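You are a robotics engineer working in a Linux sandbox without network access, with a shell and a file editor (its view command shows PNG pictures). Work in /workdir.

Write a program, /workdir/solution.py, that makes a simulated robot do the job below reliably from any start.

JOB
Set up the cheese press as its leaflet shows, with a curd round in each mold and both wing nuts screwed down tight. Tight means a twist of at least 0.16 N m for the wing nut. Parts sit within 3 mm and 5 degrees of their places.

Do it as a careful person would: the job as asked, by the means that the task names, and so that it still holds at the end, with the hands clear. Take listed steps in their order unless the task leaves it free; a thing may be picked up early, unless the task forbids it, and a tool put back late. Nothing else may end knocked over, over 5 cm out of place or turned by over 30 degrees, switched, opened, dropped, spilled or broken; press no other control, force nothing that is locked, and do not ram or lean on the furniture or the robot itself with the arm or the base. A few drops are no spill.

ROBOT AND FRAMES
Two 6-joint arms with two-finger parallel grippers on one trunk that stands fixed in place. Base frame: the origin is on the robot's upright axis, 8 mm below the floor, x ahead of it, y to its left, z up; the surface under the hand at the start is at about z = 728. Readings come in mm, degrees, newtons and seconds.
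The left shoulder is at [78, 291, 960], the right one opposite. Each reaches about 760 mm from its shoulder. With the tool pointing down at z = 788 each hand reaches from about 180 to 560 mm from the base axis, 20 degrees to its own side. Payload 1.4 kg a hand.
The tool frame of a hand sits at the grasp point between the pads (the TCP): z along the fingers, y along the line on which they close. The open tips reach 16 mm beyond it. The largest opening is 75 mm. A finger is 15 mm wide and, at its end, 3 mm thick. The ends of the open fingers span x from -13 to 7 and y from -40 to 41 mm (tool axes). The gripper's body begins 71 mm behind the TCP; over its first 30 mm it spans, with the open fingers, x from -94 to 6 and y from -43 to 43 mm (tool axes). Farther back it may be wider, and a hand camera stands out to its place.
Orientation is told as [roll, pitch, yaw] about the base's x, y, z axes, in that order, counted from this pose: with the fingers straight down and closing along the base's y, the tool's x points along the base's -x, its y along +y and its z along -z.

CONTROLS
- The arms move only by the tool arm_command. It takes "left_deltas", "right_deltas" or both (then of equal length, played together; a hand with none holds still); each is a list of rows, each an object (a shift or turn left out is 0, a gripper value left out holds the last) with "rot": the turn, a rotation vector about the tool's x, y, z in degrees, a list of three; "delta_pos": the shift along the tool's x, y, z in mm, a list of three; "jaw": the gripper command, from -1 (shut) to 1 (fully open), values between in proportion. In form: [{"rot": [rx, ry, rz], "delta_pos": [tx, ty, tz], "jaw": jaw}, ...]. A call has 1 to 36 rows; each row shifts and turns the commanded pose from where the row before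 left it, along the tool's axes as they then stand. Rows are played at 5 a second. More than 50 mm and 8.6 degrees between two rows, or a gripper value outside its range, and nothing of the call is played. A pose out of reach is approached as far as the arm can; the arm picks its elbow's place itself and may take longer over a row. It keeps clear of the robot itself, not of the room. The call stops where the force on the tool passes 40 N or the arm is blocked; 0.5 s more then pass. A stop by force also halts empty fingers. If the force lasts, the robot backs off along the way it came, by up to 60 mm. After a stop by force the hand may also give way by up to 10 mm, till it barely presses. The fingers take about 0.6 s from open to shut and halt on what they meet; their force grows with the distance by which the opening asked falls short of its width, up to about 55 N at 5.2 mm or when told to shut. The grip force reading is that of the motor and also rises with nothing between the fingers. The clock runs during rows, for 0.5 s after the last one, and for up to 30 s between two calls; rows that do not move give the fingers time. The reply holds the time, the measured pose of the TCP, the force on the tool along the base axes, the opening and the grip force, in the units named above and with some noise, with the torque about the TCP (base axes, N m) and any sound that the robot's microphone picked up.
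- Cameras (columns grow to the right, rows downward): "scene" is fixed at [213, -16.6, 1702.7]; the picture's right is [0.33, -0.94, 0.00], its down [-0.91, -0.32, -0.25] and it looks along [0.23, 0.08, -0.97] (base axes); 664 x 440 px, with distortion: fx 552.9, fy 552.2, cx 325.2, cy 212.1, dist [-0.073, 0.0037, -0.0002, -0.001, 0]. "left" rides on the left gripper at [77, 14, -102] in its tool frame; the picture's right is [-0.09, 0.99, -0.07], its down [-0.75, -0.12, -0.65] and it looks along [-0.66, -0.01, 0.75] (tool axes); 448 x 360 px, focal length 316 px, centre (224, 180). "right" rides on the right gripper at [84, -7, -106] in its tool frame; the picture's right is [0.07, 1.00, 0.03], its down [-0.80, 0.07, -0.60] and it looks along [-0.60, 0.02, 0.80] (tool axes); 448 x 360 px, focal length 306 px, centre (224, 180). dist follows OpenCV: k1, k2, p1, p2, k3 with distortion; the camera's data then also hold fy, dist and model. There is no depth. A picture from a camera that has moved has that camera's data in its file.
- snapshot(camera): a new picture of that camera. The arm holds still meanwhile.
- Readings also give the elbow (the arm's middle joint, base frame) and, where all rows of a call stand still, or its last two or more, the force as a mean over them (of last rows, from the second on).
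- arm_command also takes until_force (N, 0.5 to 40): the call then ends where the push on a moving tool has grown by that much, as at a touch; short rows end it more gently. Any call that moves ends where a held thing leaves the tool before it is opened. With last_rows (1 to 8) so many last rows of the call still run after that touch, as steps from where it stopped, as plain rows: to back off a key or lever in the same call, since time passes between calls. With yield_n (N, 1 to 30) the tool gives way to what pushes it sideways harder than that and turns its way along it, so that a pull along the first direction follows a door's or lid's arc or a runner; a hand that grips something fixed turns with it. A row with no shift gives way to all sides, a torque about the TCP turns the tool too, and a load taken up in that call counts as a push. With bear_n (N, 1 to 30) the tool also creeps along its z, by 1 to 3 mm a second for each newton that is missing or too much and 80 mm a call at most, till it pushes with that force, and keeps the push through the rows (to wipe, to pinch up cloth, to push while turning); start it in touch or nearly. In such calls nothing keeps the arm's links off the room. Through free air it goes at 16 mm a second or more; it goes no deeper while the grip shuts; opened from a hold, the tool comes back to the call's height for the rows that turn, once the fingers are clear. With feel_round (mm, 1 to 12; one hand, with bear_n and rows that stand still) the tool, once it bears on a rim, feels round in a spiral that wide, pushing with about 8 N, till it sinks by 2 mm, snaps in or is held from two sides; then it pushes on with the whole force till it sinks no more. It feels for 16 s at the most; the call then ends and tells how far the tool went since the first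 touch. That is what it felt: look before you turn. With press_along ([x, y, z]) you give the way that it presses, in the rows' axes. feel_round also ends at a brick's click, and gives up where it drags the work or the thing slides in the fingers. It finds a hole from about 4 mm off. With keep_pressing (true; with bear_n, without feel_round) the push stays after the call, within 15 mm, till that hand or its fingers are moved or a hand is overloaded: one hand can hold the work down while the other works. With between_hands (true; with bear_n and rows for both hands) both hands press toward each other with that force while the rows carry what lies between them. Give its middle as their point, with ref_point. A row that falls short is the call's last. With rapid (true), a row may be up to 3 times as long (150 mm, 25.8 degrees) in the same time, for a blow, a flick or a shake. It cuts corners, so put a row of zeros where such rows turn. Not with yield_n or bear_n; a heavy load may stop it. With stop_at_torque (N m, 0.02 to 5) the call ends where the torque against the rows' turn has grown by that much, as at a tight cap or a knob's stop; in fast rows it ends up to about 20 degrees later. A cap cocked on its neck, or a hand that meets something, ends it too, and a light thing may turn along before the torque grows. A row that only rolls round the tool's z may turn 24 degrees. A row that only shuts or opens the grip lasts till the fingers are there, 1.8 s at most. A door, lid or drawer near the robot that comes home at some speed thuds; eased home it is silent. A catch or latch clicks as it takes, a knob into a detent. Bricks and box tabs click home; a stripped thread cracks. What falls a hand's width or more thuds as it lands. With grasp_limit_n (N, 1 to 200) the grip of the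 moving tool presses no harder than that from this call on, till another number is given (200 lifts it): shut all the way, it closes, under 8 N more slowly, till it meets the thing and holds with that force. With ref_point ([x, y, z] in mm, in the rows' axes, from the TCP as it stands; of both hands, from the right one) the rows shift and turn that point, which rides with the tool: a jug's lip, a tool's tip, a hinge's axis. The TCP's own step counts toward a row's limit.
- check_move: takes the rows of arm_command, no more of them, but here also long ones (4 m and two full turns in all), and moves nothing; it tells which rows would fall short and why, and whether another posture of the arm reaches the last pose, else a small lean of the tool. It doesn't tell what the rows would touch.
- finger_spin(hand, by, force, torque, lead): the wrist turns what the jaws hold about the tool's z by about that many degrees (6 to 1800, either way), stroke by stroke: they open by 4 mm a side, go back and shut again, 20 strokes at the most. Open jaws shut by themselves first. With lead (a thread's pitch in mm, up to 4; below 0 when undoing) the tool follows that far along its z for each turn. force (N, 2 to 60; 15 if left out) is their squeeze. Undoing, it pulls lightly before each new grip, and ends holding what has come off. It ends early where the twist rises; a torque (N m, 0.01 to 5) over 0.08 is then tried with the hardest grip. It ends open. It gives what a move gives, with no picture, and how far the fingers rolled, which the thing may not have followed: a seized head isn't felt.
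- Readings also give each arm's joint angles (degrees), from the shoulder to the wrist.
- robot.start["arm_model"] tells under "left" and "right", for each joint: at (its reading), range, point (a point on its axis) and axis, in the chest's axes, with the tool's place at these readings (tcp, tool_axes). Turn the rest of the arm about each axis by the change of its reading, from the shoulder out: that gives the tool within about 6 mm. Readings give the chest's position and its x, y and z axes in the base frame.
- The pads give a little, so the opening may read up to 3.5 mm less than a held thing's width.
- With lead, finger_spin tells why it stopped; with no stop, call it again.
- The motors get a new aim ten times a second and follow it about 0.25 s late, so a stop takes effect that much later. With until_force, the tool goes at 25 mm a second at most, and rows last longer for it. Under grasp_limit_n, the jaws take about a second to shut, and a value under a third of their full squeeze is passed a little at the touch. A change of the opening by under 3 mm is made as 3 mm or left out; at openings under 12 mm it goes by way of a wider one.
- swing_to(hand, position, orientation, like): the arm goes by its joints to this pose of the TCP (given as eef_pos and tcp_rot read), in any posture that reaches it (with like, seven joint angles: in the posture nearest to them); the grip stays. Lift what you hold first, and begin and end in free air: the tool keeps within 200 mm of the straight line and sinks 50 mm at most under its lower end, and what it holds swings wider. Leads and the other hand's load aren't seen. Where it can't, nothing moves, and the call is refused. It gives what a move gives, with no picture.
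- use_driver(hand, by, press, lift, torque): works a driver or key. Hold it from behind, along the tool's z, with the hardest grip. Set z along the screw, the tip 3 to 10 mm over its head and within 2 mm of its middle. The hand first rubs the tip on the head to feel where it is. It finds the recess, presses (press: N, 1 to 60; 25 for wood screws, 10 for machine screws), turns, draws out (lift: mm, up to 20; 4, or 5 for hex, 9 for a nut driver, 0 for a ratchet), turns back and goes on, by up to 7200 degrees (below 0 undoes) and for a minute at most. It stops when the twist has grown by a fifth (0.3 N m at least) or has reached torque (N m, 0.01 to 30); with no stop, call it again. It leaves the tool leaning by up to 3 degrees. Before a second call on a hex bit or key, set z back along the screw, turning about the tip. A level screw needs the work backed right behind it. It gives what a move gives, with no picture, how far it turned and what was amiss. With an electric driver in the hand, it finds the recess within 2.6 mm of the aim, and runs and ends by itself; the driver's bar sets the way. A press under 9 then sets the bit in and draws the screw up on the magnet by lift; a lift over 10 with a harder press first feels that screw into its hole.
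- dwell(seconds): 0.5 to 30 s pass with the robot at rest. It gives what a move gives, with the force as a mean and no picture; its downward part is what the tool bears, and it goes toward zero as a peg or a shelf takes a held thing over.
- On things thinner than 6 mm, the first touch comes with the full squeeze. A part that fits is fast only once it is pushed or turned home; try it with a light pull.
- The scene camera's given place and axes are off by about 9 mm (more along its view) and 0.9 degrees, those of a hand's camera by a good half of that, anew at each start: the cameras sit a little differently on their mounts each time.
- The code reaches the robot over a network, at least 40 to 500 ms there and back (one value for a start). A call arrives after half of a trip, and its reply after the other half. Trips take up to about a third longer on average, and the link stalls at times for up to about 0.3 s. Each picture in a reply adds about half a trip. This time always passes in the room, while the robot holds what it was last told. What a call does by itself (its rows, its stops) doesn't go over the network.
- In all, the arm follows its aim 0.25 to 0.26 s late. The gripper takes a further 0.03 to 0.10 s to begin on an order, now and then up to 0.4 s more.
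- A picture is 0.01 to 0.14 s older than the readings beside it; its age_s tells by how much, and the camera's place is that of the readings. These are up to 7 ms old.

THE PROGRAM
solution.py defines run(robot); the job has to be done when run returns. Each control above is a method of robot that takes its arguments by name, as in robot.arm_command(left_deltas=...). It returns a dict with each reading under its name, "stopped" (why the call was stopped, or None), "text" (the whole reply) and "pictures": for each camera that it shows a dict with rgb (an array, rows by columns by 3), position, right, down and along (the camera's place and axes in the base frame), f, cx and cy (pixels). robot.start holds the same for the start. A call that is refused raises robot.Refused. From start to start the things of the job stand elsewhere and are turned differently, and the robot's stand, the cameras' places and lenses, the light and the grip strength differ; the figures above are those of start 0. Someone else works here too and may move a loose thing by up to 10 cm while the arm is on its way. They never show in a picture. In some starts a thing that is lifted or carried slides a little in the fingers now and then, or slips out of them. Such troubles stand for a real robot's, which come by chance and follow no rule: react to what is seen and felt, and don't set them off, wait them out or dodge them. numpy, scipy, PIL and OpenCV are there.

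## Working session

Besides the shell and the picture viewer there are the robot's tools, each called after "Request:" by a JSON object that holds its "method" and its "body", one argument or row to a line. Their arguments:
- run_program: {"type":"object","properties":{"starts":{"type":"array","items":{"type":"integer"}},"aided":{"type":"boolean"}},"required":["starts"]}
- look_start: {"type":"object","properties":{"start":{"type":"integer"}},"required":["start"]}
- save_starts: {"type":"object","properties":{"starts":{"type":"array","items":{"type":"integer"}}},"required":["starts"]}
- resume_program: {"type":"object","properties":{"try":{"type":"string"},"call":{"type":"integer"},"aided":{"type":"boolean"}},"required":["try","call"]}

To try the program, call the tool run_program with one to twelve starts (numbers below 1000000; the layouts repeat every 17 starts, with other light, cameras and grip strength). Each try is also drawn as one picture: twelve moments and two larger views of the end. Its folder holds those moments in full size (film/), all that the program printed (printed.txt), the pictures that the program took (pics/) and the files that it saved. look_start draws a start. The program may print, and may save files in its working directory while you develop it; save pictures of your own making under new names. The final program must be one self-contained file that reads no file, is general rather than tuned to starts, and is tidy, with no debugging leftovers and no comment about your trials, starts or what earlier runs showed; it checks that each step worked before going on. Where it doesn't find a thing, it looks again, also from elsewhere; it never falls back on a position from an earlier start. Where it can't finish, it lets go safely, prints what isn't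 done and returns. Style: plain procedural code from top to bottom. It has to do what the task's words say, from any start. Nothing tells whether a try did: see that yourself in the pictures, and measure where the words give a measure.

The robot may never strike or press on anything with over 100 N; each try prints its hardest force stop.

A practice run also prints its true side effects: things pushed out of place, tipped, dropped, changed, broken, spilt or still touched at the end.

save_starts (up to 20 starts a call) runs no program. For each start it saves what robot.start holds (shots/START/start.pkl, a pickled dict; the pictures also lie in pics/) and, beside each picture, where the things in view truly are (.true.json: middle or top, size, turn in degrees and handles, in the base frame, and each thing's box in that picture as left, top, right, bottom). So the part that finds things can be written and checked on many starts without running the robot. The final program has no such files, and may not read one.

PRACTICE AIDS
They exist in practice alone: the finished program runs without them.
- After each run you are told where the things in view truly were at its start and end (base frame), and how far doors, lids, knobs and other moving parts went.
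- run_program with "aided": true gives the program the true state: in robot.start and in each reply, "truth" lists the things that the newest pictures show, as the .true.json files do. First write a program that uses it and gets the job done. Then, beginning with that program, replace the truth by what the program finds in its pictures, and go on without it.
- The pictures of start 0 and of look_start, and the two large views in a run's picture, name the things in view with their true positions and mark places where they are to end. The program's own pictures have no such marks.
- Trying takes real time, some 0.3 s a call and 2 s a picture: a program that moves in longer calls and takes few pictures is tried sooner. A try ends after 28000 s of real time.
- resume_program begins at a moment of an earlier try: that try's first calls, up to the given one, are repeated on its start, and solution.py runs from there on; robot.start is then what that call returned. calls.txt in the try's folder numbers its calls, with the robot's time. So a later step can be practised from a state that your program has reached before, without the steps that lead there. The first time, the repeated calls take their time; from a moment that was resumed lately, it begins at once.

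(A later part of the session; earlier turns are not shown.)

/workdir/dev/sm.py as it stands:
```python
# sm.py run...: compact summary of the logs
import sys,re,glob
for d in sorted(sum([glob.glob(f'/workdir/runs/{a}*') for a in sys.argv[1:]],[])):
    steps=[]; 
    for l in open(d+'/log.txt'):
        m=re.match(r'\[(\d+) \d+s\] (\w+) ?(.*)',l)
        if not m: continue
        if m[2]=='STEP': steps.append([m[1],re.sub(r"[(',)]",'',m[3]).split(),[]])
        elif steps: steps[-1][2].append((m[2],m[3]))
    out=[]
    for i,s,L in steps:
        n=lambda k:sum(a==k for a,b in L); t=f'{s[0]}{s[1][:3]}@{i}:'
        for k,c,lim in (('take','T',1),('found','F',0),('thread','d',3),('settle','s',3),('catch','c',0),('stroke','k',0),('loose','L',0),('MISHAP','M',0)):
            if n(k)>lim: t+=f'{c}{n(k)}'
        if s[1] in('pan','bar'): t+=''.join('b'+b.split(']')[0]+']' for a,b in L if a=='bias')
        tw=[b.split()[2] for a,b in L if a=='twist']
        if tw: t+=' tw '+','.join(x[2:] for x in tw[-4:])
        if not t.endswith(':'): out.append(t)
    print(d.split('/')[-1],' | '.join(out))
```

Request:
{"method": "run_program", "body": {
  "starts": [160,139,145,140],
  "aided": true
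}}

```text
start 160: the program ran to its end; ended at 1880 s after 1134 calls; force stops 0; side effects: none; picture: runs/035_start160/film.png
truly, at the start (base frame, mm): press base middle [603.0, -11.0, 829.0], turned -80.0 degrees; drip pan middle [438.0, 14.0, 752.0], turned -87.0 degrees; pressure bar middle [363.0, -8.0, 750.0], turned 92.0 degrees; curd round middle [722.0, 63.0, 752.0], turned -82.0 degrees; cheese mold middle [523.0, 133.0, 770.0], turned 24.0 degrees; wooden follower middle [533.0, 246.0, 762.0], turned -1.0 degrees; blue spring middle [449.0, 129.0, 754.0], turned -60.0 degrees; thick washer middle [467.0, 238.0, 745.0], turned -139.0 degrees; curd round middle [556.0, -232.0, 760.0], turned -165.0 degrees; cheese mold middle [659.0, -230.0, 770.0], turned -165.0 degrees; wooden follower middle [417.0, -187.0, 762.0], turned -54.0 degrees; blue spring middle [368.0, -178.0, 754.0], turned -41.0 degrees; thick washer middle [374.0, -222.0, 745.0], turned 87.0 degrees; wing nut middle [375.0, 211.0, 749.0], turned 124.0 degrees; wing nut middle [396.0, -274.0, 751.0], turned 137.0 degrees; pepper shaker middle [334.0, -530.0, 756.0], turned 135.0 degrees
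truly, at the end (base frame, mm): press base middle [366.0, -1.0, 829.0], turned -90.0 degrees; drip pan middle [366.0, -2.0, 779.0], turned -90.0 degrees; pressure bar middle [366.0, -2.0, 864.0], turned 90.0 degrees; cheese mold middle [365.0, 33.0, 802.0], turned -83.0 degrees; wooden follower middle [365.0, 33.0, 834.0], turned 12.0 degrees; blue spring middle [367.0, 84.0, 885.0], turned 56.0 degrees; thick washer middle [367.0, 85.0, 903.0], turned 142.0 degrees; cheese mold middle [364.0, -36.0, 802.0], turned 130.0 degrees; wooden follower middle [363.0, -36.0, 834.0], turned -30.0 degrees; blue spring middle [367.0, -87.0, 885.0], turned -100.0 degrees; thick washer middle [366.0, -88.0, 903.0], turned 164.0 degrees; wing nut middle [366.0, -88.0, 918.0], turned 120.0 degrees; wing nut middle [366.0, 85.0, 918.0], turned 55.0 degrees; door lever middle [-42.0, 577.0, 1029.0], turned to -0.0 degrees (shut 0.0, open 40.0); pepper shaker middle [334.0, -530.0, 756.0], turned 135.0 degrees; folded red t-shirt middle [416.0, 396.0, 760.0], turned -87.0 degrees
truly, parts that move: door lever turns from 0 (shut) to 40 (open) degrees: -0 at the start, -0 to -0 on the way, -0 at the end
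undone 0 []
real 3561 s, robot 3286 s

start 139: the program ran to its end; ended at 2820 s after 1411 calls; force stops 0; side effects: none; picture: runs/035_start139/film.png
truly, at the start (base frame, mm): press base middle [504.0, 45.0, 818.0], turned -68.0 degrees; drip pan middle [330.0, 30.0, 744.0], turned 92.0 degrees; pressure bar middle [256.0, 52.0, 742.0], turned 93.0 degrees; curd round middle [277.0, 253.0, 752.0], turned 2.0 degrees; cheese mold middle [554.0, 217.0, 756.0], turned -12.0 degrees; wooden follower middle [300.0, -128.0, 754.0], turned 52.0 degrees; blue spring middle [181.0, -24.0, 730.0], turned -83.0 degrees; curd round middle [399.0, 189.0, 752.0], turned 73.0 degrees; cheese mold middle [524.0, -192.0, 762.0], turned -99.0 degrees; wooden follower middle [184.0, -112.0, 747.0], turned 87.0 degrees; blue spring middle [262.0, -102.0, 746.0], turned -92.0 degrees; thick washer middle [267.0, -171.0, 738.0], turned -131.0 degrees; wing nut middle [543.0, 284.0, 730.0], turned -102.0 degrees; wing nut middle [302.0, -180.0, 742.0], turned 94.0 degrees; blue work board middle [367.0, 48.0, 728.0], turned -88.0 degrees; napkin middle [294.0, -336.0, 743.0], its own corners [[360.0, -265.0, 727.0], [203.0, -277.0, 738.0], [253.0, -408.0, 727.0], [383.0, -416.0, 730.0]], 26% lying open
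truly, at the end (base frame, mm): press base middle [350.0, 27.0, 818.0], turned -87.0 degrees; drip pan middle [349.0, 27.0, 771.0], turned 93.0 degrees; pressure bar middle [349.0, 26.0, 852.0], turned 93.0 degrees; cheese mold middle [347.0, 60.0, 792.0], turned 55.0 degrees; wooden follower middle [349.0, 60.0, 823.0], turned 55.0 degrees; blue spring middle [354.0, -55.0, 873.0], turned -48.0 degrees; thick washer middle [345.0, 109.0, 889.0], turned -166.0 degrees; cheese mold middle [350.0, -6.0, 792.0], turned -94.0 degrees; wooden follower middle [351.0, -6.0, 823.0], turned 131.0 degrees; blue spring middle [345.0, 109.0, 873.0], turned -154.0 degrees; thick washer middle [353.0, -57.0, 889.0], turned 159.0 degrees; wing nut middle [354.0, -56.0, 903.0], turned -93.0 degrees; wing nut middle [345.0, 110.0, 903.0], turned 17.0 degrees; folded red t-shirt middle [284.0, 448.0, 753.0], turned -87.0 degrees; napkin middle [294.0, -336.0, 743.0], its own corners [[360.0, -265.0, 727.0], [203.0, -277.0, 738.0], [253.0, -408.0, 727.0], [383.0, -416.0, 730.0]], 26% lying open; pepper shaker middle [218.0, -494.0, 752.0], turned 179.0 degrees
   [393 707s] arm_command right hand out of reach, approached as far as the arm can: row 23 (row 23: the arm would meet the robot's body; short by 12.0 mm and 6.0 degrees) | right joints allow a turn about the tool's z of: [50.0, -140.0]
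   [396 710s] arm_command right hand out of reach, approached as far as the arm can: row 3 (row 3: the arm would meet the robot's body; short by 14.0 mm and 1.0 degrees) | right joints allow a turn about the tool's z of: [40.0, -140.0]
   [399 713s] arm_command right hand out of reach, approached as far as the arm can: row 3 (row 3: the arm would meet the robot's body; short by 7.0 mm and 1.0 degrees) | right joints allow a turn about the tool's z of: [0.0, -70.0]
Mishap: the follower slid in the fingers.
at step 7 ('follower', 33.8)
Mishap: the spring slid in the fingers.
at step 11 ('spring', 84.4)
undone 0 []
real 4256 s, robot 3918 s

start 145: the program ran to its end; ended at 2221 s after 1246 calls; force stops 0; side effects: none; picture: runs/035_start145/film.png
truly, at the start (base frame, mm): press base middle [648.0, -155.0, 812.0], turned 9.0 degrees; drip pan middle [453.0, -111.0, 735.0], turned 86.0 degrees; pressure bar middle [361.0, -85.0, 733.0], turned 74.0 degrees; curd round middle [560.0, -325.0, 743.0], turned -79.0 degrees; cheese mold middle [614.0, 109.0, 754.0], turned -143.0 degrees; wooden follower middle [321.0, 148.0, 740.0], turned -86.0 degrees; blue spring middle [503.0, 101.0, 737.0], turned -110.0 degrees; thick washer middle [402.0, 79.0, 729.0], turned 26.0 degrees; curd round middle [404.0, 147.0, 743.0], turned 33.0 degrees; cheese mold middle [649.0, -336.0, 754.0], turned 101.0 degrees; wooden follower middle [420.0, -236.0, 745.0], turned -38.0 degrees; blue spring middle [338.0, -256.0, 737.0], turned 98.0 degrees; thick washer middle [375.0, -295.0, 729.0], turned 71.0 degrees; wing nut middle [675.0, 16.0, 733.0], turned -76.0 degrees; wing nut middle [371.0, -327.0, 733.0], turned 3.0 degrees; folded red t-shirt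 middle [458.0, 297.0, 744.0], turned -92.0 degrees
truly, at the end (base frame, mm): press base middle [383.0, -5.0, 813.0], turned 89.0 degrees; drip pan middle [383.0, -6.0, 763.0], turned 88.0 degrees; pressure bar middle [382.0, -5.0, 848.0], turned 89.0 degrees; cheese mold middle [383.0, 29.0, 786.0], turned -92.0 degrees; wooden follower middle [382.0, 29.0, 818.0], turned -87.0 degrees; blue spring middle [385.0, 82.0, 870.0], turned -53.0 degrees; thick washer middle [385.0, 81.0, 887.0], turned -154.0 degrees; cheese mold middle [381.0, -41.0, 786.0], turned 41.0 degrees; wooden follower middle [383.0, -40.0, 818.0], turned -1.0 degrees; blue spring middle [380.0, -91.0, 870.0], turned 112.0 degrees; thick washer middle [381.0, -92.0, 887.0], turned -177.0 degrees; wing nut middle [381.0, -92.0, 902.0], turned -89.0 degrees; wing nut middle [385.0, 82.0, 902.0], turned 48.0 degrees; door lever middle [20.0, 523.0, 1013.0], turned to -0.0 degrees (shut 0.0, open 40.0); napkin middle [384.0, -485.0, 731.0], its own corners [[470.0, -422.0, 747.0], [304.0, -417.0, 717.0], [316.0, -548.0, 717.0], [468.0, -557.0, 717.0]], 26% lying open; bread basket middle [385.0, -485.0, 730.0], turned -94.0 degrees
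truly, parts that move: door lever turns from 0 (shut) to 40 (open) degrees: -0 at the start, -0 to -0 on the way, -0 at the end
Mishap: no hand gets at a nut.
at step 16 ('nut', -84.4)
   [985 1707s] arm_command left hand out of reach, approached as far as the arm can: row 1 (row 1: the arm is stretched; short by 0.0 mm and 3.0 degrees) | left joints allow a turn about the tool's z of: [60.0, 0.0]
undone 0 []
real 3810 s, robot 3510 s

start 140: the program ran to its end; ended at 2224 s after 1254 calls; force stops 0; side effects: none; picture: runs/035_start140/film.png
truly, at the start (base frame, mm): press base middle [554.0, 124.0, 811.0], turned -95.0 degrees; drip pan middle [399.0, 113.0, 737.0], turned -35.0 degrees; pressure bar middle [295.0, 91.0, 735.0], turned 102.0 degrees; curd round middle [437.0, 349.0, 745.0], turned -106.0 degrees; cheese mold middle [596.0, 301.0, 755.0], turned 9.0 degrees; wooden follower middle [263.0, 240.0, 747.0], turned -20.0 degrees; blue spring middle [348.0, 65.0, 739.0], turned 175.0 degrees; thick washer middle [274.0, 304.0, 731.0], turned 143.0 degrees; curd round middle [413.0, -62.0, 745.0], turned 150.0 degrees; cheese mold middle [662.0, -82.0, 752.0], turned 38.0 degrees; wooden follower middle [652.0, 69.0, 742.0], turned 130.0 degrees; blue spring middle [336.0, -31.0, 739.0], turned 13.0 degrees; thick washer middle [350.0, -89.0, 731.0], turned 15.0 degrees; wing nut middle [555.0, 330.0, 735.0], turned 63.0 degrees; wing nut middle [333.0, -143.0, 737.0], turned 47.0 degrees; blue work board middle [453.0, 100.0, 721.0], turned -86.0 degrees
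truly, at the end (base frame, mm): press base middle [318.0, 23.0, 811.0], turned -105.0 degrees; drip pan middle [317.0, 24.0, 763.0], turned -105.0 degrees; pressure bar middle [318.0, 24.0, 844.0], turned 75.0 degrees; cheese mold middle [324.0, 55.0, 785.0], turned -83.0 degrees; wooden follower middle [325.0, 55.0, 816.0], turned -52.0 degrees; blue spring middle [297.0, -56.0, 864.0], turned 50.0 degrees; thick washer middle [339.0, 102.0, 880.0], turned 22.0 degrees; cheese mold middle [309.0, -8.0, 785.0], turned 110.0 degrees; wooden follower middle [309.0, -9.0, 816.0], turned 116.0 degrees; blue spring middle [339.0, 102.0, 864.0], turned 23.0 degrees; thick washer middle [296.0, -57.0, 880.0], turned 67.0 degrees; wing nut middle [297.0, -56.0, 895.0], turned -16.0 degrees; wing nut middle [339.0, 103.0, 895.0], turned -107.0 degrees; pepper shaker middle [320.0, -430.0, 746.0], turned 147.0 degrees; folded red t-shirt middle [355.0, 493.0, 747.0], turned -84.0 degrees; salt shaker middle [400.0, -435.0, 746.0], turned -172.0 degrees
Mishap: the spring slid in the fingers.
at step 11 ('spring', -84.4)
undone 0 []
real 3661 s, robot 3365 s
```

```bash
cd /workdir; ls; ls src dev | head -100; wc -l src/*; cat dev/build.py; cd dev; python sm.py 035 | head -80
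```

```text
dev
pics
runs
shots
solution.py
src
src_026
src_027
src_029b
src_035
start0
dev:
alldry.sh
ba.py
ba1.pkl
ba12.pkl
ba15.pkl
ba2.py
ba3.py
ba7.pkl
build.py
cache
cal1.pkl
cal12.pkl
cal15.pkl
cal7.pkl
ck.py
cmp.py
common.py
dims.py
dims2.py
dry.py
e.py
e1.py
e2.py
e3.py
ed.py
kin.py
lg.sh
lib.py
logf.py
m0.png
m1.png
m2.png
mks.py
mont.py
pic.py
probe.py
rec.py
rp.py
sh.py
sm.py
t1.py
t10.py
t11.py
t12.py
t13.py
t14.py
t15.pkl
t15.py
t16.py
t17.py
t18.py
t19.py
t2.py
t20.py
t21.py
t22.py
t23.py
t3.py
t30.py
t31.py
t32.py
t33.py
t34.py
t35.py
t36.py
t37.py
t4.py
t40.py
t41.py
t42.py
t43.py
t44.py
t45.py
t46.py
t47.py
t48.py
t49.py
t5.py
t50.py
t51.py
t52.py
t53.py
t54.py
t55.py
t56.py
t57.py
t6.py
t7.py
t8.py
t9.py
tr.py
v.png
v1.png
v102.png
v108.png
v15.pkl
x1.py
x2.py
x3.py
   187 src/p1_kin.py
   211 src/p2_cam.py
   262 src/p3_shape.py
   154 src/p4_move.py
   230 src/p5_find.py
   257 src/p6_plan.py
   491 src/p7_act.py
   351 src/p8_set.py
   142 src/p9_run.py
  2285 total
# usage: build.py [dev files] [from=run_start:ck] [upto=n]
import glob,sys,re
o=dict(a.split('=') for a in sys.argv[1:] if '=' in a); X=[a for a in sys.argv[1:] if '=' not in a]
src=''.join(open(f).read() for f in sorted(glob.glob('/workdir/src/p*.py')))
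R=None
if 'from' in o:
    d,c=o['from'].split(':'); d=sorted(glob.glob('/workdir/runs/*'+d+'*'))[-1]; R=f'{d}/ck{c}.pkl'
    print(d,re.findall(r'ck%s=\d+'%c,open(d+'/log.txt').read()))
if X: src+=f'RESUME={R!r}; UPTO={o.get("upto",26)}; MISHAPS={o.get("mis",3)}\n'
for x in X: src+=open(f'/workdir/dev/{x}.py').read()+'\n\n'
src=src.rstrip('\n')+'\n'
compile(src,'solution.py','exec'); open('/workdir/solution.py','w').write(src); print(src.count('\n'),'lines')
035_start139 1bas@54:T3 | 2pan@122:d10b[-0.13 -0.06 0.36] | 3cur@204:s6 | 5mol@271:s4 | 6mol@315:s12 | 7fol@391:T2F1L1M1 | 8fol@505:T2F1s7 | 10bar@612:b[0.29 -0.61 0.32] | 11spr@651:F1L1M1 | 12spr@768:T2 | 14was@852:d6s6 | 16nut@958:T2c1 | 17nut@1030:k10 tw 20,24,37,33 | 18nut@1173:T3F1s4c2 | 19nut@1276:k11 tw 13,28,32,35
035_start140 1bas@54:T6 | 2pan@185:T2F1d5b[0.31 0.31 -0.46] | 3cur@260:s5 | 4cur@299:s4 | 6mol@368:T2 | 9bar@497:d5b[0.03 0.60 -0.26] | 10spr@544:d5 | 11spr@590:L1M1 | 15nut@792:T2c1 | 16nut@849:k11 tw 09,22,31,38 | 17nut@984:T3F1s5c2 | 18nut@1093:k11 tw 09,27,35,33
035_start145 1bas@54:T4F1 | 2pan@158:T2F1d6b[-0.06 0.47 0.14] | 3cur@223:s6 | 4cur@266:s6 | 9bar@452:b[-0.16 -0.11 -0.31] | 12was@550:d12 | 13was@625:d4 | 14nut@666:T2c1 | 15nut@735:k12 tw 24,28,36,35 | 16nut@894:T2F1L1M1 | 17nut@977:T5F3c1 | 18nut@1080:k12 tw 23,31,33,33
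035_start160 1bas@54:T3 | 2pan@125:d4b[0.2 -1.6 -0.3] | 3cur@170:T2s4 | 7fol@328:d4 | 8fol@372:d4 | 9bar@418:b[0.40 -0.40 -0.10] | 14nut@593:T2s4c1 | 15nut@657:k15 tw 20,29,30,37 | 16nut@855:T2c1 | 17nut@928:k15 tw 21,28,31,34
```

```bash
cd /workdir/src; cat p1_kin.py p2_cam.py
```

```text
"""Sets up the cheese press: pan, curds, molds, followers, bar, springs, washers, wing nuts.

Lengths are in mm, angles in degrees; poses are 4 x 4 matrices in the robot's base frame.
"""
import itertools

import cv2
import numpy as np
from numpy.linalg import inv, norm
from scipy import ndimage
from scipy.linalg import block_diag
from scipy.spatial.distance import cdist

# ---------------------------------------------------------------- geometry

X, Y, Z = np.eye(3)
DOWN = np.diag([-1.0, 1.0, -1.0])


def turn(vector):
    return cv2.Rodrigues(np.radians(np.asarray(vector, float)))[0]


def turn_of(rotation):
    return np.degrees(cv2.Rodrigues(np.ascontiguousarray(rotation))[0].ravel())


def frame(place=(0, 0, 0), rotation=np.eye(3)):
    pose = np.eye(4)
    pose[:3, :3], pose[:3, 3] = rotation, place
    return pose


def carry(pose, points):
    return points @ np.swapaxes(pose[..., :3, :3], -1, -2) + pose[..., None, :3, 3]


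def point(pose, local):
    return pose[:3, :3] @ local + pose[:3, 3]


def unit(vectors):
    return vectors / np.maximum(norm(vectors, axis=-1, keepdims=True), 1e-9)


def cross(a, b):
    return a[..., [1, 2, 0]] * b[..., [2, 0, 1]] - a[..., [2, 0, 1]] * b[..., [1, 2, 0]]


def dot(a, b):
    return np.einsum('...i,...i->...', a, b)


def heading(vector):
    return np.degrees(np.arctan2(vector[1], vector[0]))


def tilt(pose):
    return np.degrees(np.arccos(np.clip(pose[2, 2], -1, 1)))


def wrap(angle, period=360):
    return (angle + period / 2) % period - period / 2


# ---------------------------------------------------------------- the arms' kinematics

HANDS = ('left', 'right')
OTHER = {'left': 'right', 'right': 'left'}
SIDE = {'left': 1, 'right': -1}
JOINT_AXES = (2, 1, 1, 1, 0, 2)
LINKS = np.array([[20, 0, 0], [0, 0, 264], [245, 0, 60], [0, 0, -74], [0, 0, 0], [-44, 0, -166.3]])
LOWEST = np.array([-148, -88, -88, -178, -88, -118])
HIGHEST = np.array([148, 118, 85, -2, 88, 118])
LINK_MASSES = np.array([0, 1.47, 0.98, 0.47, 0.4, 0.7])
LINK_CENTRES = np.array([[0, 0, 0], [0, 0, 132], [120, 0, 54], [0, 0, -55], [0, 0, -5], [0, 0, -70]])
GEAR_LAG = np.array([0.13, 0.05, 0.04, 0.05, 0.06, 0.09])
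# What an arm's calibration holds: joint zeros (6), the camera's shift and turn on its bracket
# (6), the joints' flex per N m (6) and play (6) under its weight, and its foot's shift (3).
CALIBRATION = np.r_[0, -.6, .5, 0, 0, 0, np.zeros(6), 0, .045, .03, .28, .6, 0, 0, .07, .06, .12, .1, 0,
                    0, 0, 0]
CALIBRATION_SPREAD = np.r_[1.2, .5, .5, 3, 3, 3, 4, 4, 8, .35, .35, .35,
                           1e-3, .015, .02, .1, .3, 1e-3, 1e-3, .02, .02, .05, .04, 1e-3, 3, 3, 3]
JOINT_SCATTER = np.array([0.1, 0.04, 0.04, 0.05, 0.08, 0.12])

# The plate that the arms stand on juts out over the table.
PLATE_FRONT, PLATE_LOW, PLATE_HIGH = 170, 794, 865

ARMS = {}
WORLD = {}


def shoulder(hand):
    return np.array([60, 300 * SIDE[hand], 960.1])


def chain(hand, angles, foot=np.eye(4)):
    """The poses of the six links and of the tool, for one or many sets of joint angles."""
    angles = np.radians(angles)
    pose, poses = foot @ frame(shoulder(hand)), []
    for joint, axis in enumerate(JOINT_AXES):
        a, b = (axis + 1) % 3, (axis + 2) % 3
        step = np.zeros(angles.shape[:-1] + (4, 4)) + np.eye(4)
        step[..., a, a] = step[..., b, b] = np.cos(angles[..., joint])
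        step[..., b, a] = np.sin(angles[..., joint])
        step[..., a, b] = -step[..., b, a]
        poses.append(pose @ step)
        pose = poses[-1] @ frame(LINKS[joint])
    return poses + [pose @ frame(rotation=DOWN)]


def forward(hand, angles):
    return chain(hand, angles)[-1]


def inverse(hand, tool):
    """The joint angles for one or many tool poses; NaN where the arm is too short."""
    rotation = tool[..., :3, :3] @ DOWN
    wrist = tool[..., :3, 3] - rotation @ LINKS[5] - shoulder(hand)
    swing = np.arctan2(wrist[..., 1], wrist[..., 0])
    c, s = np.cos(swing)[..., None], np.sin(swing)[..., None]
    out = c * rotation[..., 0, :] + s * rotation[..., 1, :]
    across = c * rotation[..., 1, :] - s * rotation[..., 0, :]
    pitch = np.arctan2(out[..., 2], rotation[..., 2, 2])
    x = np.hypot(wrist[..., 0], wrist[..., 1]) - LINKS[0, 0] - LINKS[3, 2] * np.sin(pitch)
    z = wrist[..., 2] - LINKS[3, 2] * np.cos(pitch)
    upper, fore = norm(LINKS[1]), norm(LINKS[2])
    cosine = (x * x + z * z - upper ** 2 - fore ** 2) / (2 * upper * fore)
    bend = np.arccos(np.where(abs(cosine) <= 1, cosine, np.nan))
    lift = np.arctan2(x, z) - np.arctan2(fore * np.sin(bend), upper + fore * cosine)
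    elbow = bend - np.arctan2(LINKS[2, 0], LINKS[2, 2])
    return np.degrees(np.stack([swing, lift, elbow, pitch - lift - elbow,
                                -np.arcsin(np.clip(across[..., 2], -1, 1)),
                                np.arctan2(across[..., 0], across[..., 1])], -1))


def jacobian(links, place):
    """Shift of a point on the tool (mm) and turn of the tool (degrees) per degree of each joint."""
    axes = np.array([link[:3, axis] for link, axis in zip(links, JOINT_AXES)])
    arms = place - np.array([link[:3, 3] for link in links[:6]])
    return np.vstack([np.radians(cross(axes, arms)).T, axes.T])


def own_weight(hand, angles):
    """The torques (N m) that the arm's weight puts on its joints."""
    links, torque = chain(hand, angles), np.zeros(6)
    for k in range(1, 6):
        rise = jacobian(links, point(links[k], LINK_CENTRES[k]))[2, :k + 1]
        torque[:k + 1] -= 9.81e-3 * LINK_MASSES[k] * np.degrees(rise)
    return torque


def joint_error_terms(hand, angles):
    """The matrix that turns a calibration into true minus read joint angles at this posture."""
    torque = own_weight(hand, angles)
    return np.hstack([np.eye(6), np.zeros((6, 6)), np.diag(torque), np.diag(np.tanh(torque / 0.05)), np.zeros((6, 3))])


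def foot_error(hand):
    return WORLD['level'] @ frame(ARMS[hand]['calibration'][24:27])


def true_angles(hand, read, way=0):
    return read + joint_error_terms(hand, read) @ ARMS[hand]['calibration'] - GEAR_LAG * way


def motor_angles(hand, true):
    guess = true - ARMS[hand]['calibration'][:6]
    return guess + true - true_angles(hand, guess)


def read_pose(reply, hand):
    roll, pitch, yaw = reply[hand + '_tcp_rot']
    return frame(reply[hand + '_eef_pos'], turn(Z * yaw) @ turn(Y * pitch) @ turn(X * roll) @ DOWN)


def read_angles(reply, hand):
    """The motors' angles, made finer than their rounding with the help of the tool's reading."""
    j, side = reply[hand + '_joint angles'], SIDE[hand]
    angles = np.array([-side * j[0], j[1], j[3] - 90, j[4] - 90, side * (j[5] - 90), side * j[6]])
    links = chain(hand, angles)
    place = links[-1][:3, 3]
    slope = jacobian(links, place)[:3]
    return angles + slope.T @ np.linalg.solve(slope @ slope.T + 4 * np.eye(3),
                                              reply[hand + '_eef_pos'] - place)


# ---------------------------------------------------------------- pictures and calibration

# Cross-sections of the finger on the +y side: z, least and most x, y of its pad and of its back.
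FINGER = np.array([[16, 0, 6.5, 0, 2.6], [0, -12, 6, 0.1, 7], [-20, -27, 5.5, 0.3, 16],
                   [-40, -51, 5, 0.6, 24], [-52, -85, 5, 0.8, 26], [-62, -92, 5, 1, 28]])
FINGER_TIP = np.array([4.5, 1.5, 15.2])
SLIDE = np.array(list(itertools.product((-94, 2), (-48, 48), (-62, -86))), float)


def finger_sections(width):
    """The corners of the fingers' cross-sections: side, section, corner, xyz."""
    z, least, most, pad, back = FINGER.T
    corners = np.array([[most, pad, z], [most - back / 8, back, z], [least, back, z], [least, pad, z]])
    corners = corners.transpose(2, 0, 1) + Y * width / 2
    return np.array([corners, corners * [1, -1, 1]])


def camera_pose(picture):
    u, _, v = np.linalg.svd(np.array([picture['right'], picture['down'], picture['along']]).T)
    return frame(picture['position'], u @ v)


def project(view, points):
    local = (points - view['pose'][:3, 3]) @ view['pose'][:3, :3]
    depth = np.maximum(local[..., 2], 1)
    return local[..., :2] / depth[..., None] * view['f'] + view['centre'], depth


def rays(view, pixels):
    flat = (np.asarray(pixels, float) - view['centre']) / view['f']
    return unit(np.c_[flat, np.ones(len(flat))]) @ view['pose'][:3, :3].T


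def screened(points, eyes):
    """Whether the robot's plate stands between each point and its eye."""
    part = (PLATE_HIGH - points[..., 2]) / np.maximum(eyes[..., 2] - points[..., 2], 1)
    return (part > 0) & (part < 1) & (points[..., 0] + part * (eyes[..., 0] - points[..., 0]) < PLATE_FRONT)


def sample(image, pixels):
    """The image's values at an array (rows, columns, 2) of places; zero outside of it."""
    return cv2.remap(image, pixels.astype(np.float32), None, cv2.INTER_LINEAR)


def mount(hand):
    fix = ARMS[hand]['calibration']
    return ARMS[hand]['mount'] @ frame(fix[6:9], turn(fix[9:12]))


def locate_camera(view):
    links = chain(view['hand'], true_angles(view['hand'], view['angles'], view['way']) + view['slack'], foot_error(view['hand']))
    view['tool'] = links[-1]
    view['pose'] = links[-1] @ mount(view['hand'])
    view['jacobian'] = jacobian(links, view['pose'][:3, 3])


def gripper_free(view):
    """1 where the grippers leave the view free."""
    free = np.zeros(view['rgb'].shape[:2], np.uint8)
    free[1:-1, 1:-1] = 1
    for tool, width in ((view['tool'], view['width']), view['other']):
        pieces = [side[k:k + 2].reshape(-1, 3) for side in finger_sections(width) for k in range(len(FINGER) - 1)]
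        for piece in pieces + [SLIDE]:
            outline, depth = project(view, carry(tool, piece))
            if depth.min() > 10:
                cv2.fillConvexPoly(free, cv2.convexHull(outline.round().astype(np.int32)), 0)
    return cv2.erode(free, np.ones((5, 5))).astype(np.float32)


def edge_field(rgb, free):
    """Each pixel's colour gradient in units of the grain, as a vector at twice its angle."""
    smooth = np.log(cv2.GaussianBlur(rgb.astype(np.float32), (0, 0), 0.6) + 40)
    gx, gy = cv2.Scharr(smooth, -1, 1, 0) / 32, cv2.Scharr(smooth, -1, 0, 1) / 32
    field = np.dstack([dot(gx, gx) - dot(gy, gy), 2 * dot(gx, gy)])
    strength = np.sqrt(norm(field, axis=2)) + 1e-6
    return field / strength[..., None] / np.float32(2 * np.percentile(strength[free > 0], 35) + 0.012)


def prepare_view(view):
    locate_camera(view)
    view['free'] = gripper_free(view)
    view['colour'] = np.log(cv2.GaussianBlur(view['rgb'].astype(np.float32), (0, 0), 1.0) + 10)
    view['edges'] = edge_field(view['rgb'], view['free'])


def make_view(hand, picture, angles, way, width):
    exact = inverse(hand, camera_pose(picture) @ inv(ARMS[hand]['mount']))
    view = dict(hand=hand, rgb=np.asarray(picture['rgb'], np.uint8), f=picture['f'],
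                centre=np.array([picture['cx'], picture['cy']]) - 0.5, way=way, width=width,
                angles=exact if abs(exact - angles).max() < 3 else angles, slack=np.zeros(6),
                other=(ARMS[OTHER[hand]]['tool'], ARMS[OTHER[hand]]['width']))
    prepare_view(view)
    return view


def finger_tips(views):
    """Where the two open finger tips show in a hand's pictures, and the mask of the gripper."""
    stack = np.array([view['rgb'].max(2) for view in views], np.float32)
    light = cv2.GaussianBlur(np.sort(stack, 0)[-max(len(views) // 2, 1):].mean(0), (0, 0), 0.6)
    level = cv2.threshold(light.astype(np.uint8), 0, 255, cv2.THRESH_OTSU)[0]
    labels, _ = ndimage.label(light < level)
    gripper = np.isin(labels, labels[-40:][labels[-40:] > 0])
    fine = cv2.resize(light, None, fx=4, fy=4, interpolation=cv2.INTER_CUBIC) < level
    fine &= np.kron(ndimage.binary_dilation(gripper), np.ones((4, 4), bool))
    dark = (np.argwhere(fine)[:, ::-1] - 1.5) / 4
    view, tips = views[0], []
    for side in (1, -1):
        tip = (FINGER_TIP + Y * view['width'] / 2) * [1, side, 1]
        guess, back = project(view, carry(view['tool'], np.array([tip, tip + [-8, 3 * side, -20]])))[0]
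        near = dark[norm(dark - guess, axis=1) < 60]
        reach = (near - guess) @ unit(guess - back)
        if len(near) and reach.max() < 45:
            tips.append((tip, near[reach > reach.max() - 3].mean(0)))
    return tips, gripper


def match_features(views, gap, ratio):
    """Pairs of like features in two pictures whose rays pass within gap of each other."""
    pairs = []
    for (i, a), (j, b) in itertools.combinations(enumerate(views), 2):
        if min(len(a['spots']), len(b['spots'])) < 5:
            continue
        likeness = a['looks'] @ b['looks'].T
        first, second = np.arange(len(likeness)), likeness.argmax(1)
        rival, best = np.partition(likeness, -2, axis=1)[:, -2:].T
        ray_a, ray_b = rays(a, a['spots']), rays(b, b['spots'][second])
        between, normal = b['pose'][:3, 3] - a['pose'][:3, 3], cross(ray_a, ray_b)
        far = dot(cross(between, ray_b), normal) / np.maximum(dot(normal, normal), 1e-9)
        good = ((likeness.argmax(0)[second] == first) & (1 - best < ratio ** 2 * (1 - rival))
                & (abs(unit(normal) @ between) < gap) & (far > 80))
        if good.sum() >= 4:
            pairs.append((i, j, a['spots'][good], b['spots'][second[good]]))
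    return pairs


def adjust_calibration(views, pairs, tolerance):
    """One least squares step that brings matched rays together and the finger tips into place."""
    size = len(CALIBRATION)
    spread = np.r_[CALIBRATION_SPREAD, CALIBRATION_SPREAD, np.tile(JOINT_SCATTER, len(views))]
    state = np.concatenate([ARMS[hand]['calibration'] - CALIBRATION for hand in HANDS]
                           + [view['slack'] for view in views])
    curvature, pull = np.diag(spread ** -2), state / spread ** 2
    motion = np.zeros((len(views), 6, len(state)))
    for k, view in enumerate(views):
        at = size * HANDS.index(view['hand'])
        motion[k, :, at:at + size] = view['jacobian'] @ joint_error_terms(view['hand'], view['angles'])
        motion[k, :, at + 6:at + 12] = np.kron(np.eye(2), view['pose'][:3, :3])
        motion[k, :3, at + 24:at + 27] = np.eye(3)
        motion[k, :, 2 * size + 6 * k:2 * size + 6 * k + 6] = view['jacobian']
    for i, j, spots_a, spots_b in pairs:
        a, b = rays(views[i], spots_a), rays(views[j], spots_b)
        between, normal = views[i]['pose'][:3, 3] - views[j]['pose'][:3, 3], cross(a, b)
        turn_a, turn_b = cross(a, cross(b, between)), cross(b, cross(between, a))
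        pixels = views[i]['f'] / np.sqrt(dot(turn_a, turn_a) + dot(turn_b, turn_b))
        miss = normal @ between * pixels
        shift = normal - np.outer(normal @ between, between) / (between @ between)
        slope = np.c_[shift, np.radians(turn_a), -shift, np.radians(turn_b)] * pixels[:, None]
        weighted = slope.T * 4 / tolerance ** 2 / (1 + (miss / tolerance) ** 2) ** 2
        both = np.vstack([motion[i], motion[j]])
        curvature += both.T @ (weighted @ slope) @ both
        pull += both.T @ (weighted @ miss)
    for k, tip, pixel in WORLD['tips']:
        view = views[k]
        local = point(inv(mount(view['hand'])), tip)
        lens = np.c_[np.eye(2), -local[:2] / local[2]] * view['f'] / local[2]
        slope = np.zeros((2, len(state)))
        at = size * HANDS.index(view['hand'])
        slope[:, at + 6:at + 12] = np.c_[-lens, np.radians(cross(lens, local))]
        miss = local[:2] / local[2] * view['f'] + view['centre'] - pixel
        curvature += slope.T @ slope * 2
        pull += slope.T @ miss * 2
    state -= np.linalg.solve(curvature, pull)
    for k, hand in enumerate(HANDS):
        ARMS[hand]['calibration'] = CALIBRATION + state[k * size:(k + 1) * size]
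    for view, slack in zip(views, state[2 * size:].reshape(-1, 6)):
        view['slack'] = slack
        locate_camera(view)


def describe(view, hidden):
    """Notes a picture's features, but for those near the hidden part of it."""
    room = (~ndimage.binary_dilation(hidden, iterations=5)).astype(np.uint8)
    spots, looks = cv2.SIFT_create(900, 3, 0.01).detectAndCompute(cv2.cvtColor(view['rgb'], cv2.COLOR_RGB2GRAY), room)
    view['spots'] = np.array([spot.pt for spot in spots]) - 0.25
    view['looks'] = np.sqrt(looks / looks.sum(1, keepdims=True)) if spots else None


def calibrate(views):
    """Finds the joints' zeros and the cameras' mounts from overlapping pictures of the room."""
    WORLD.update(survey=views, tips=[])
    for hand in HANDS:
        own = [k for k, view in enumerate(views) if view['hand'] == hand]
        found, gripper = finger_tips([views[k] for k in own])
        WORLD['tips'] += [(own[0], tip, pixel) for tip, pixel in found]
        for k in own:
            describe(views[k], gripper)
    for gap, ratio, tolerances in ((60, 0.75, (40, 30, 20, 14, 10, 7, 5, 3, 2)), (6, 0.9, (3, 2, 1.5, 1, 1, 1))):
        pairs = match_features(views, gap, ratio)
        for tolerance in tolerances:
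            adjust_calibration(views, pairs, tolerance)


def align(views):
    """Makes later pictures agree with each other and with those of the survey."""
    for view in views:
        describe(view, view['free'] == 0)
    pairs = match_features(WORLD['survey'] + views, 10, 0.85)
    for tolerance in (7, 5, 3, 2, 1.5, 1, 1):
        adjust_calibration(WORLD['survey'] + views, pairs, tolerance)
```

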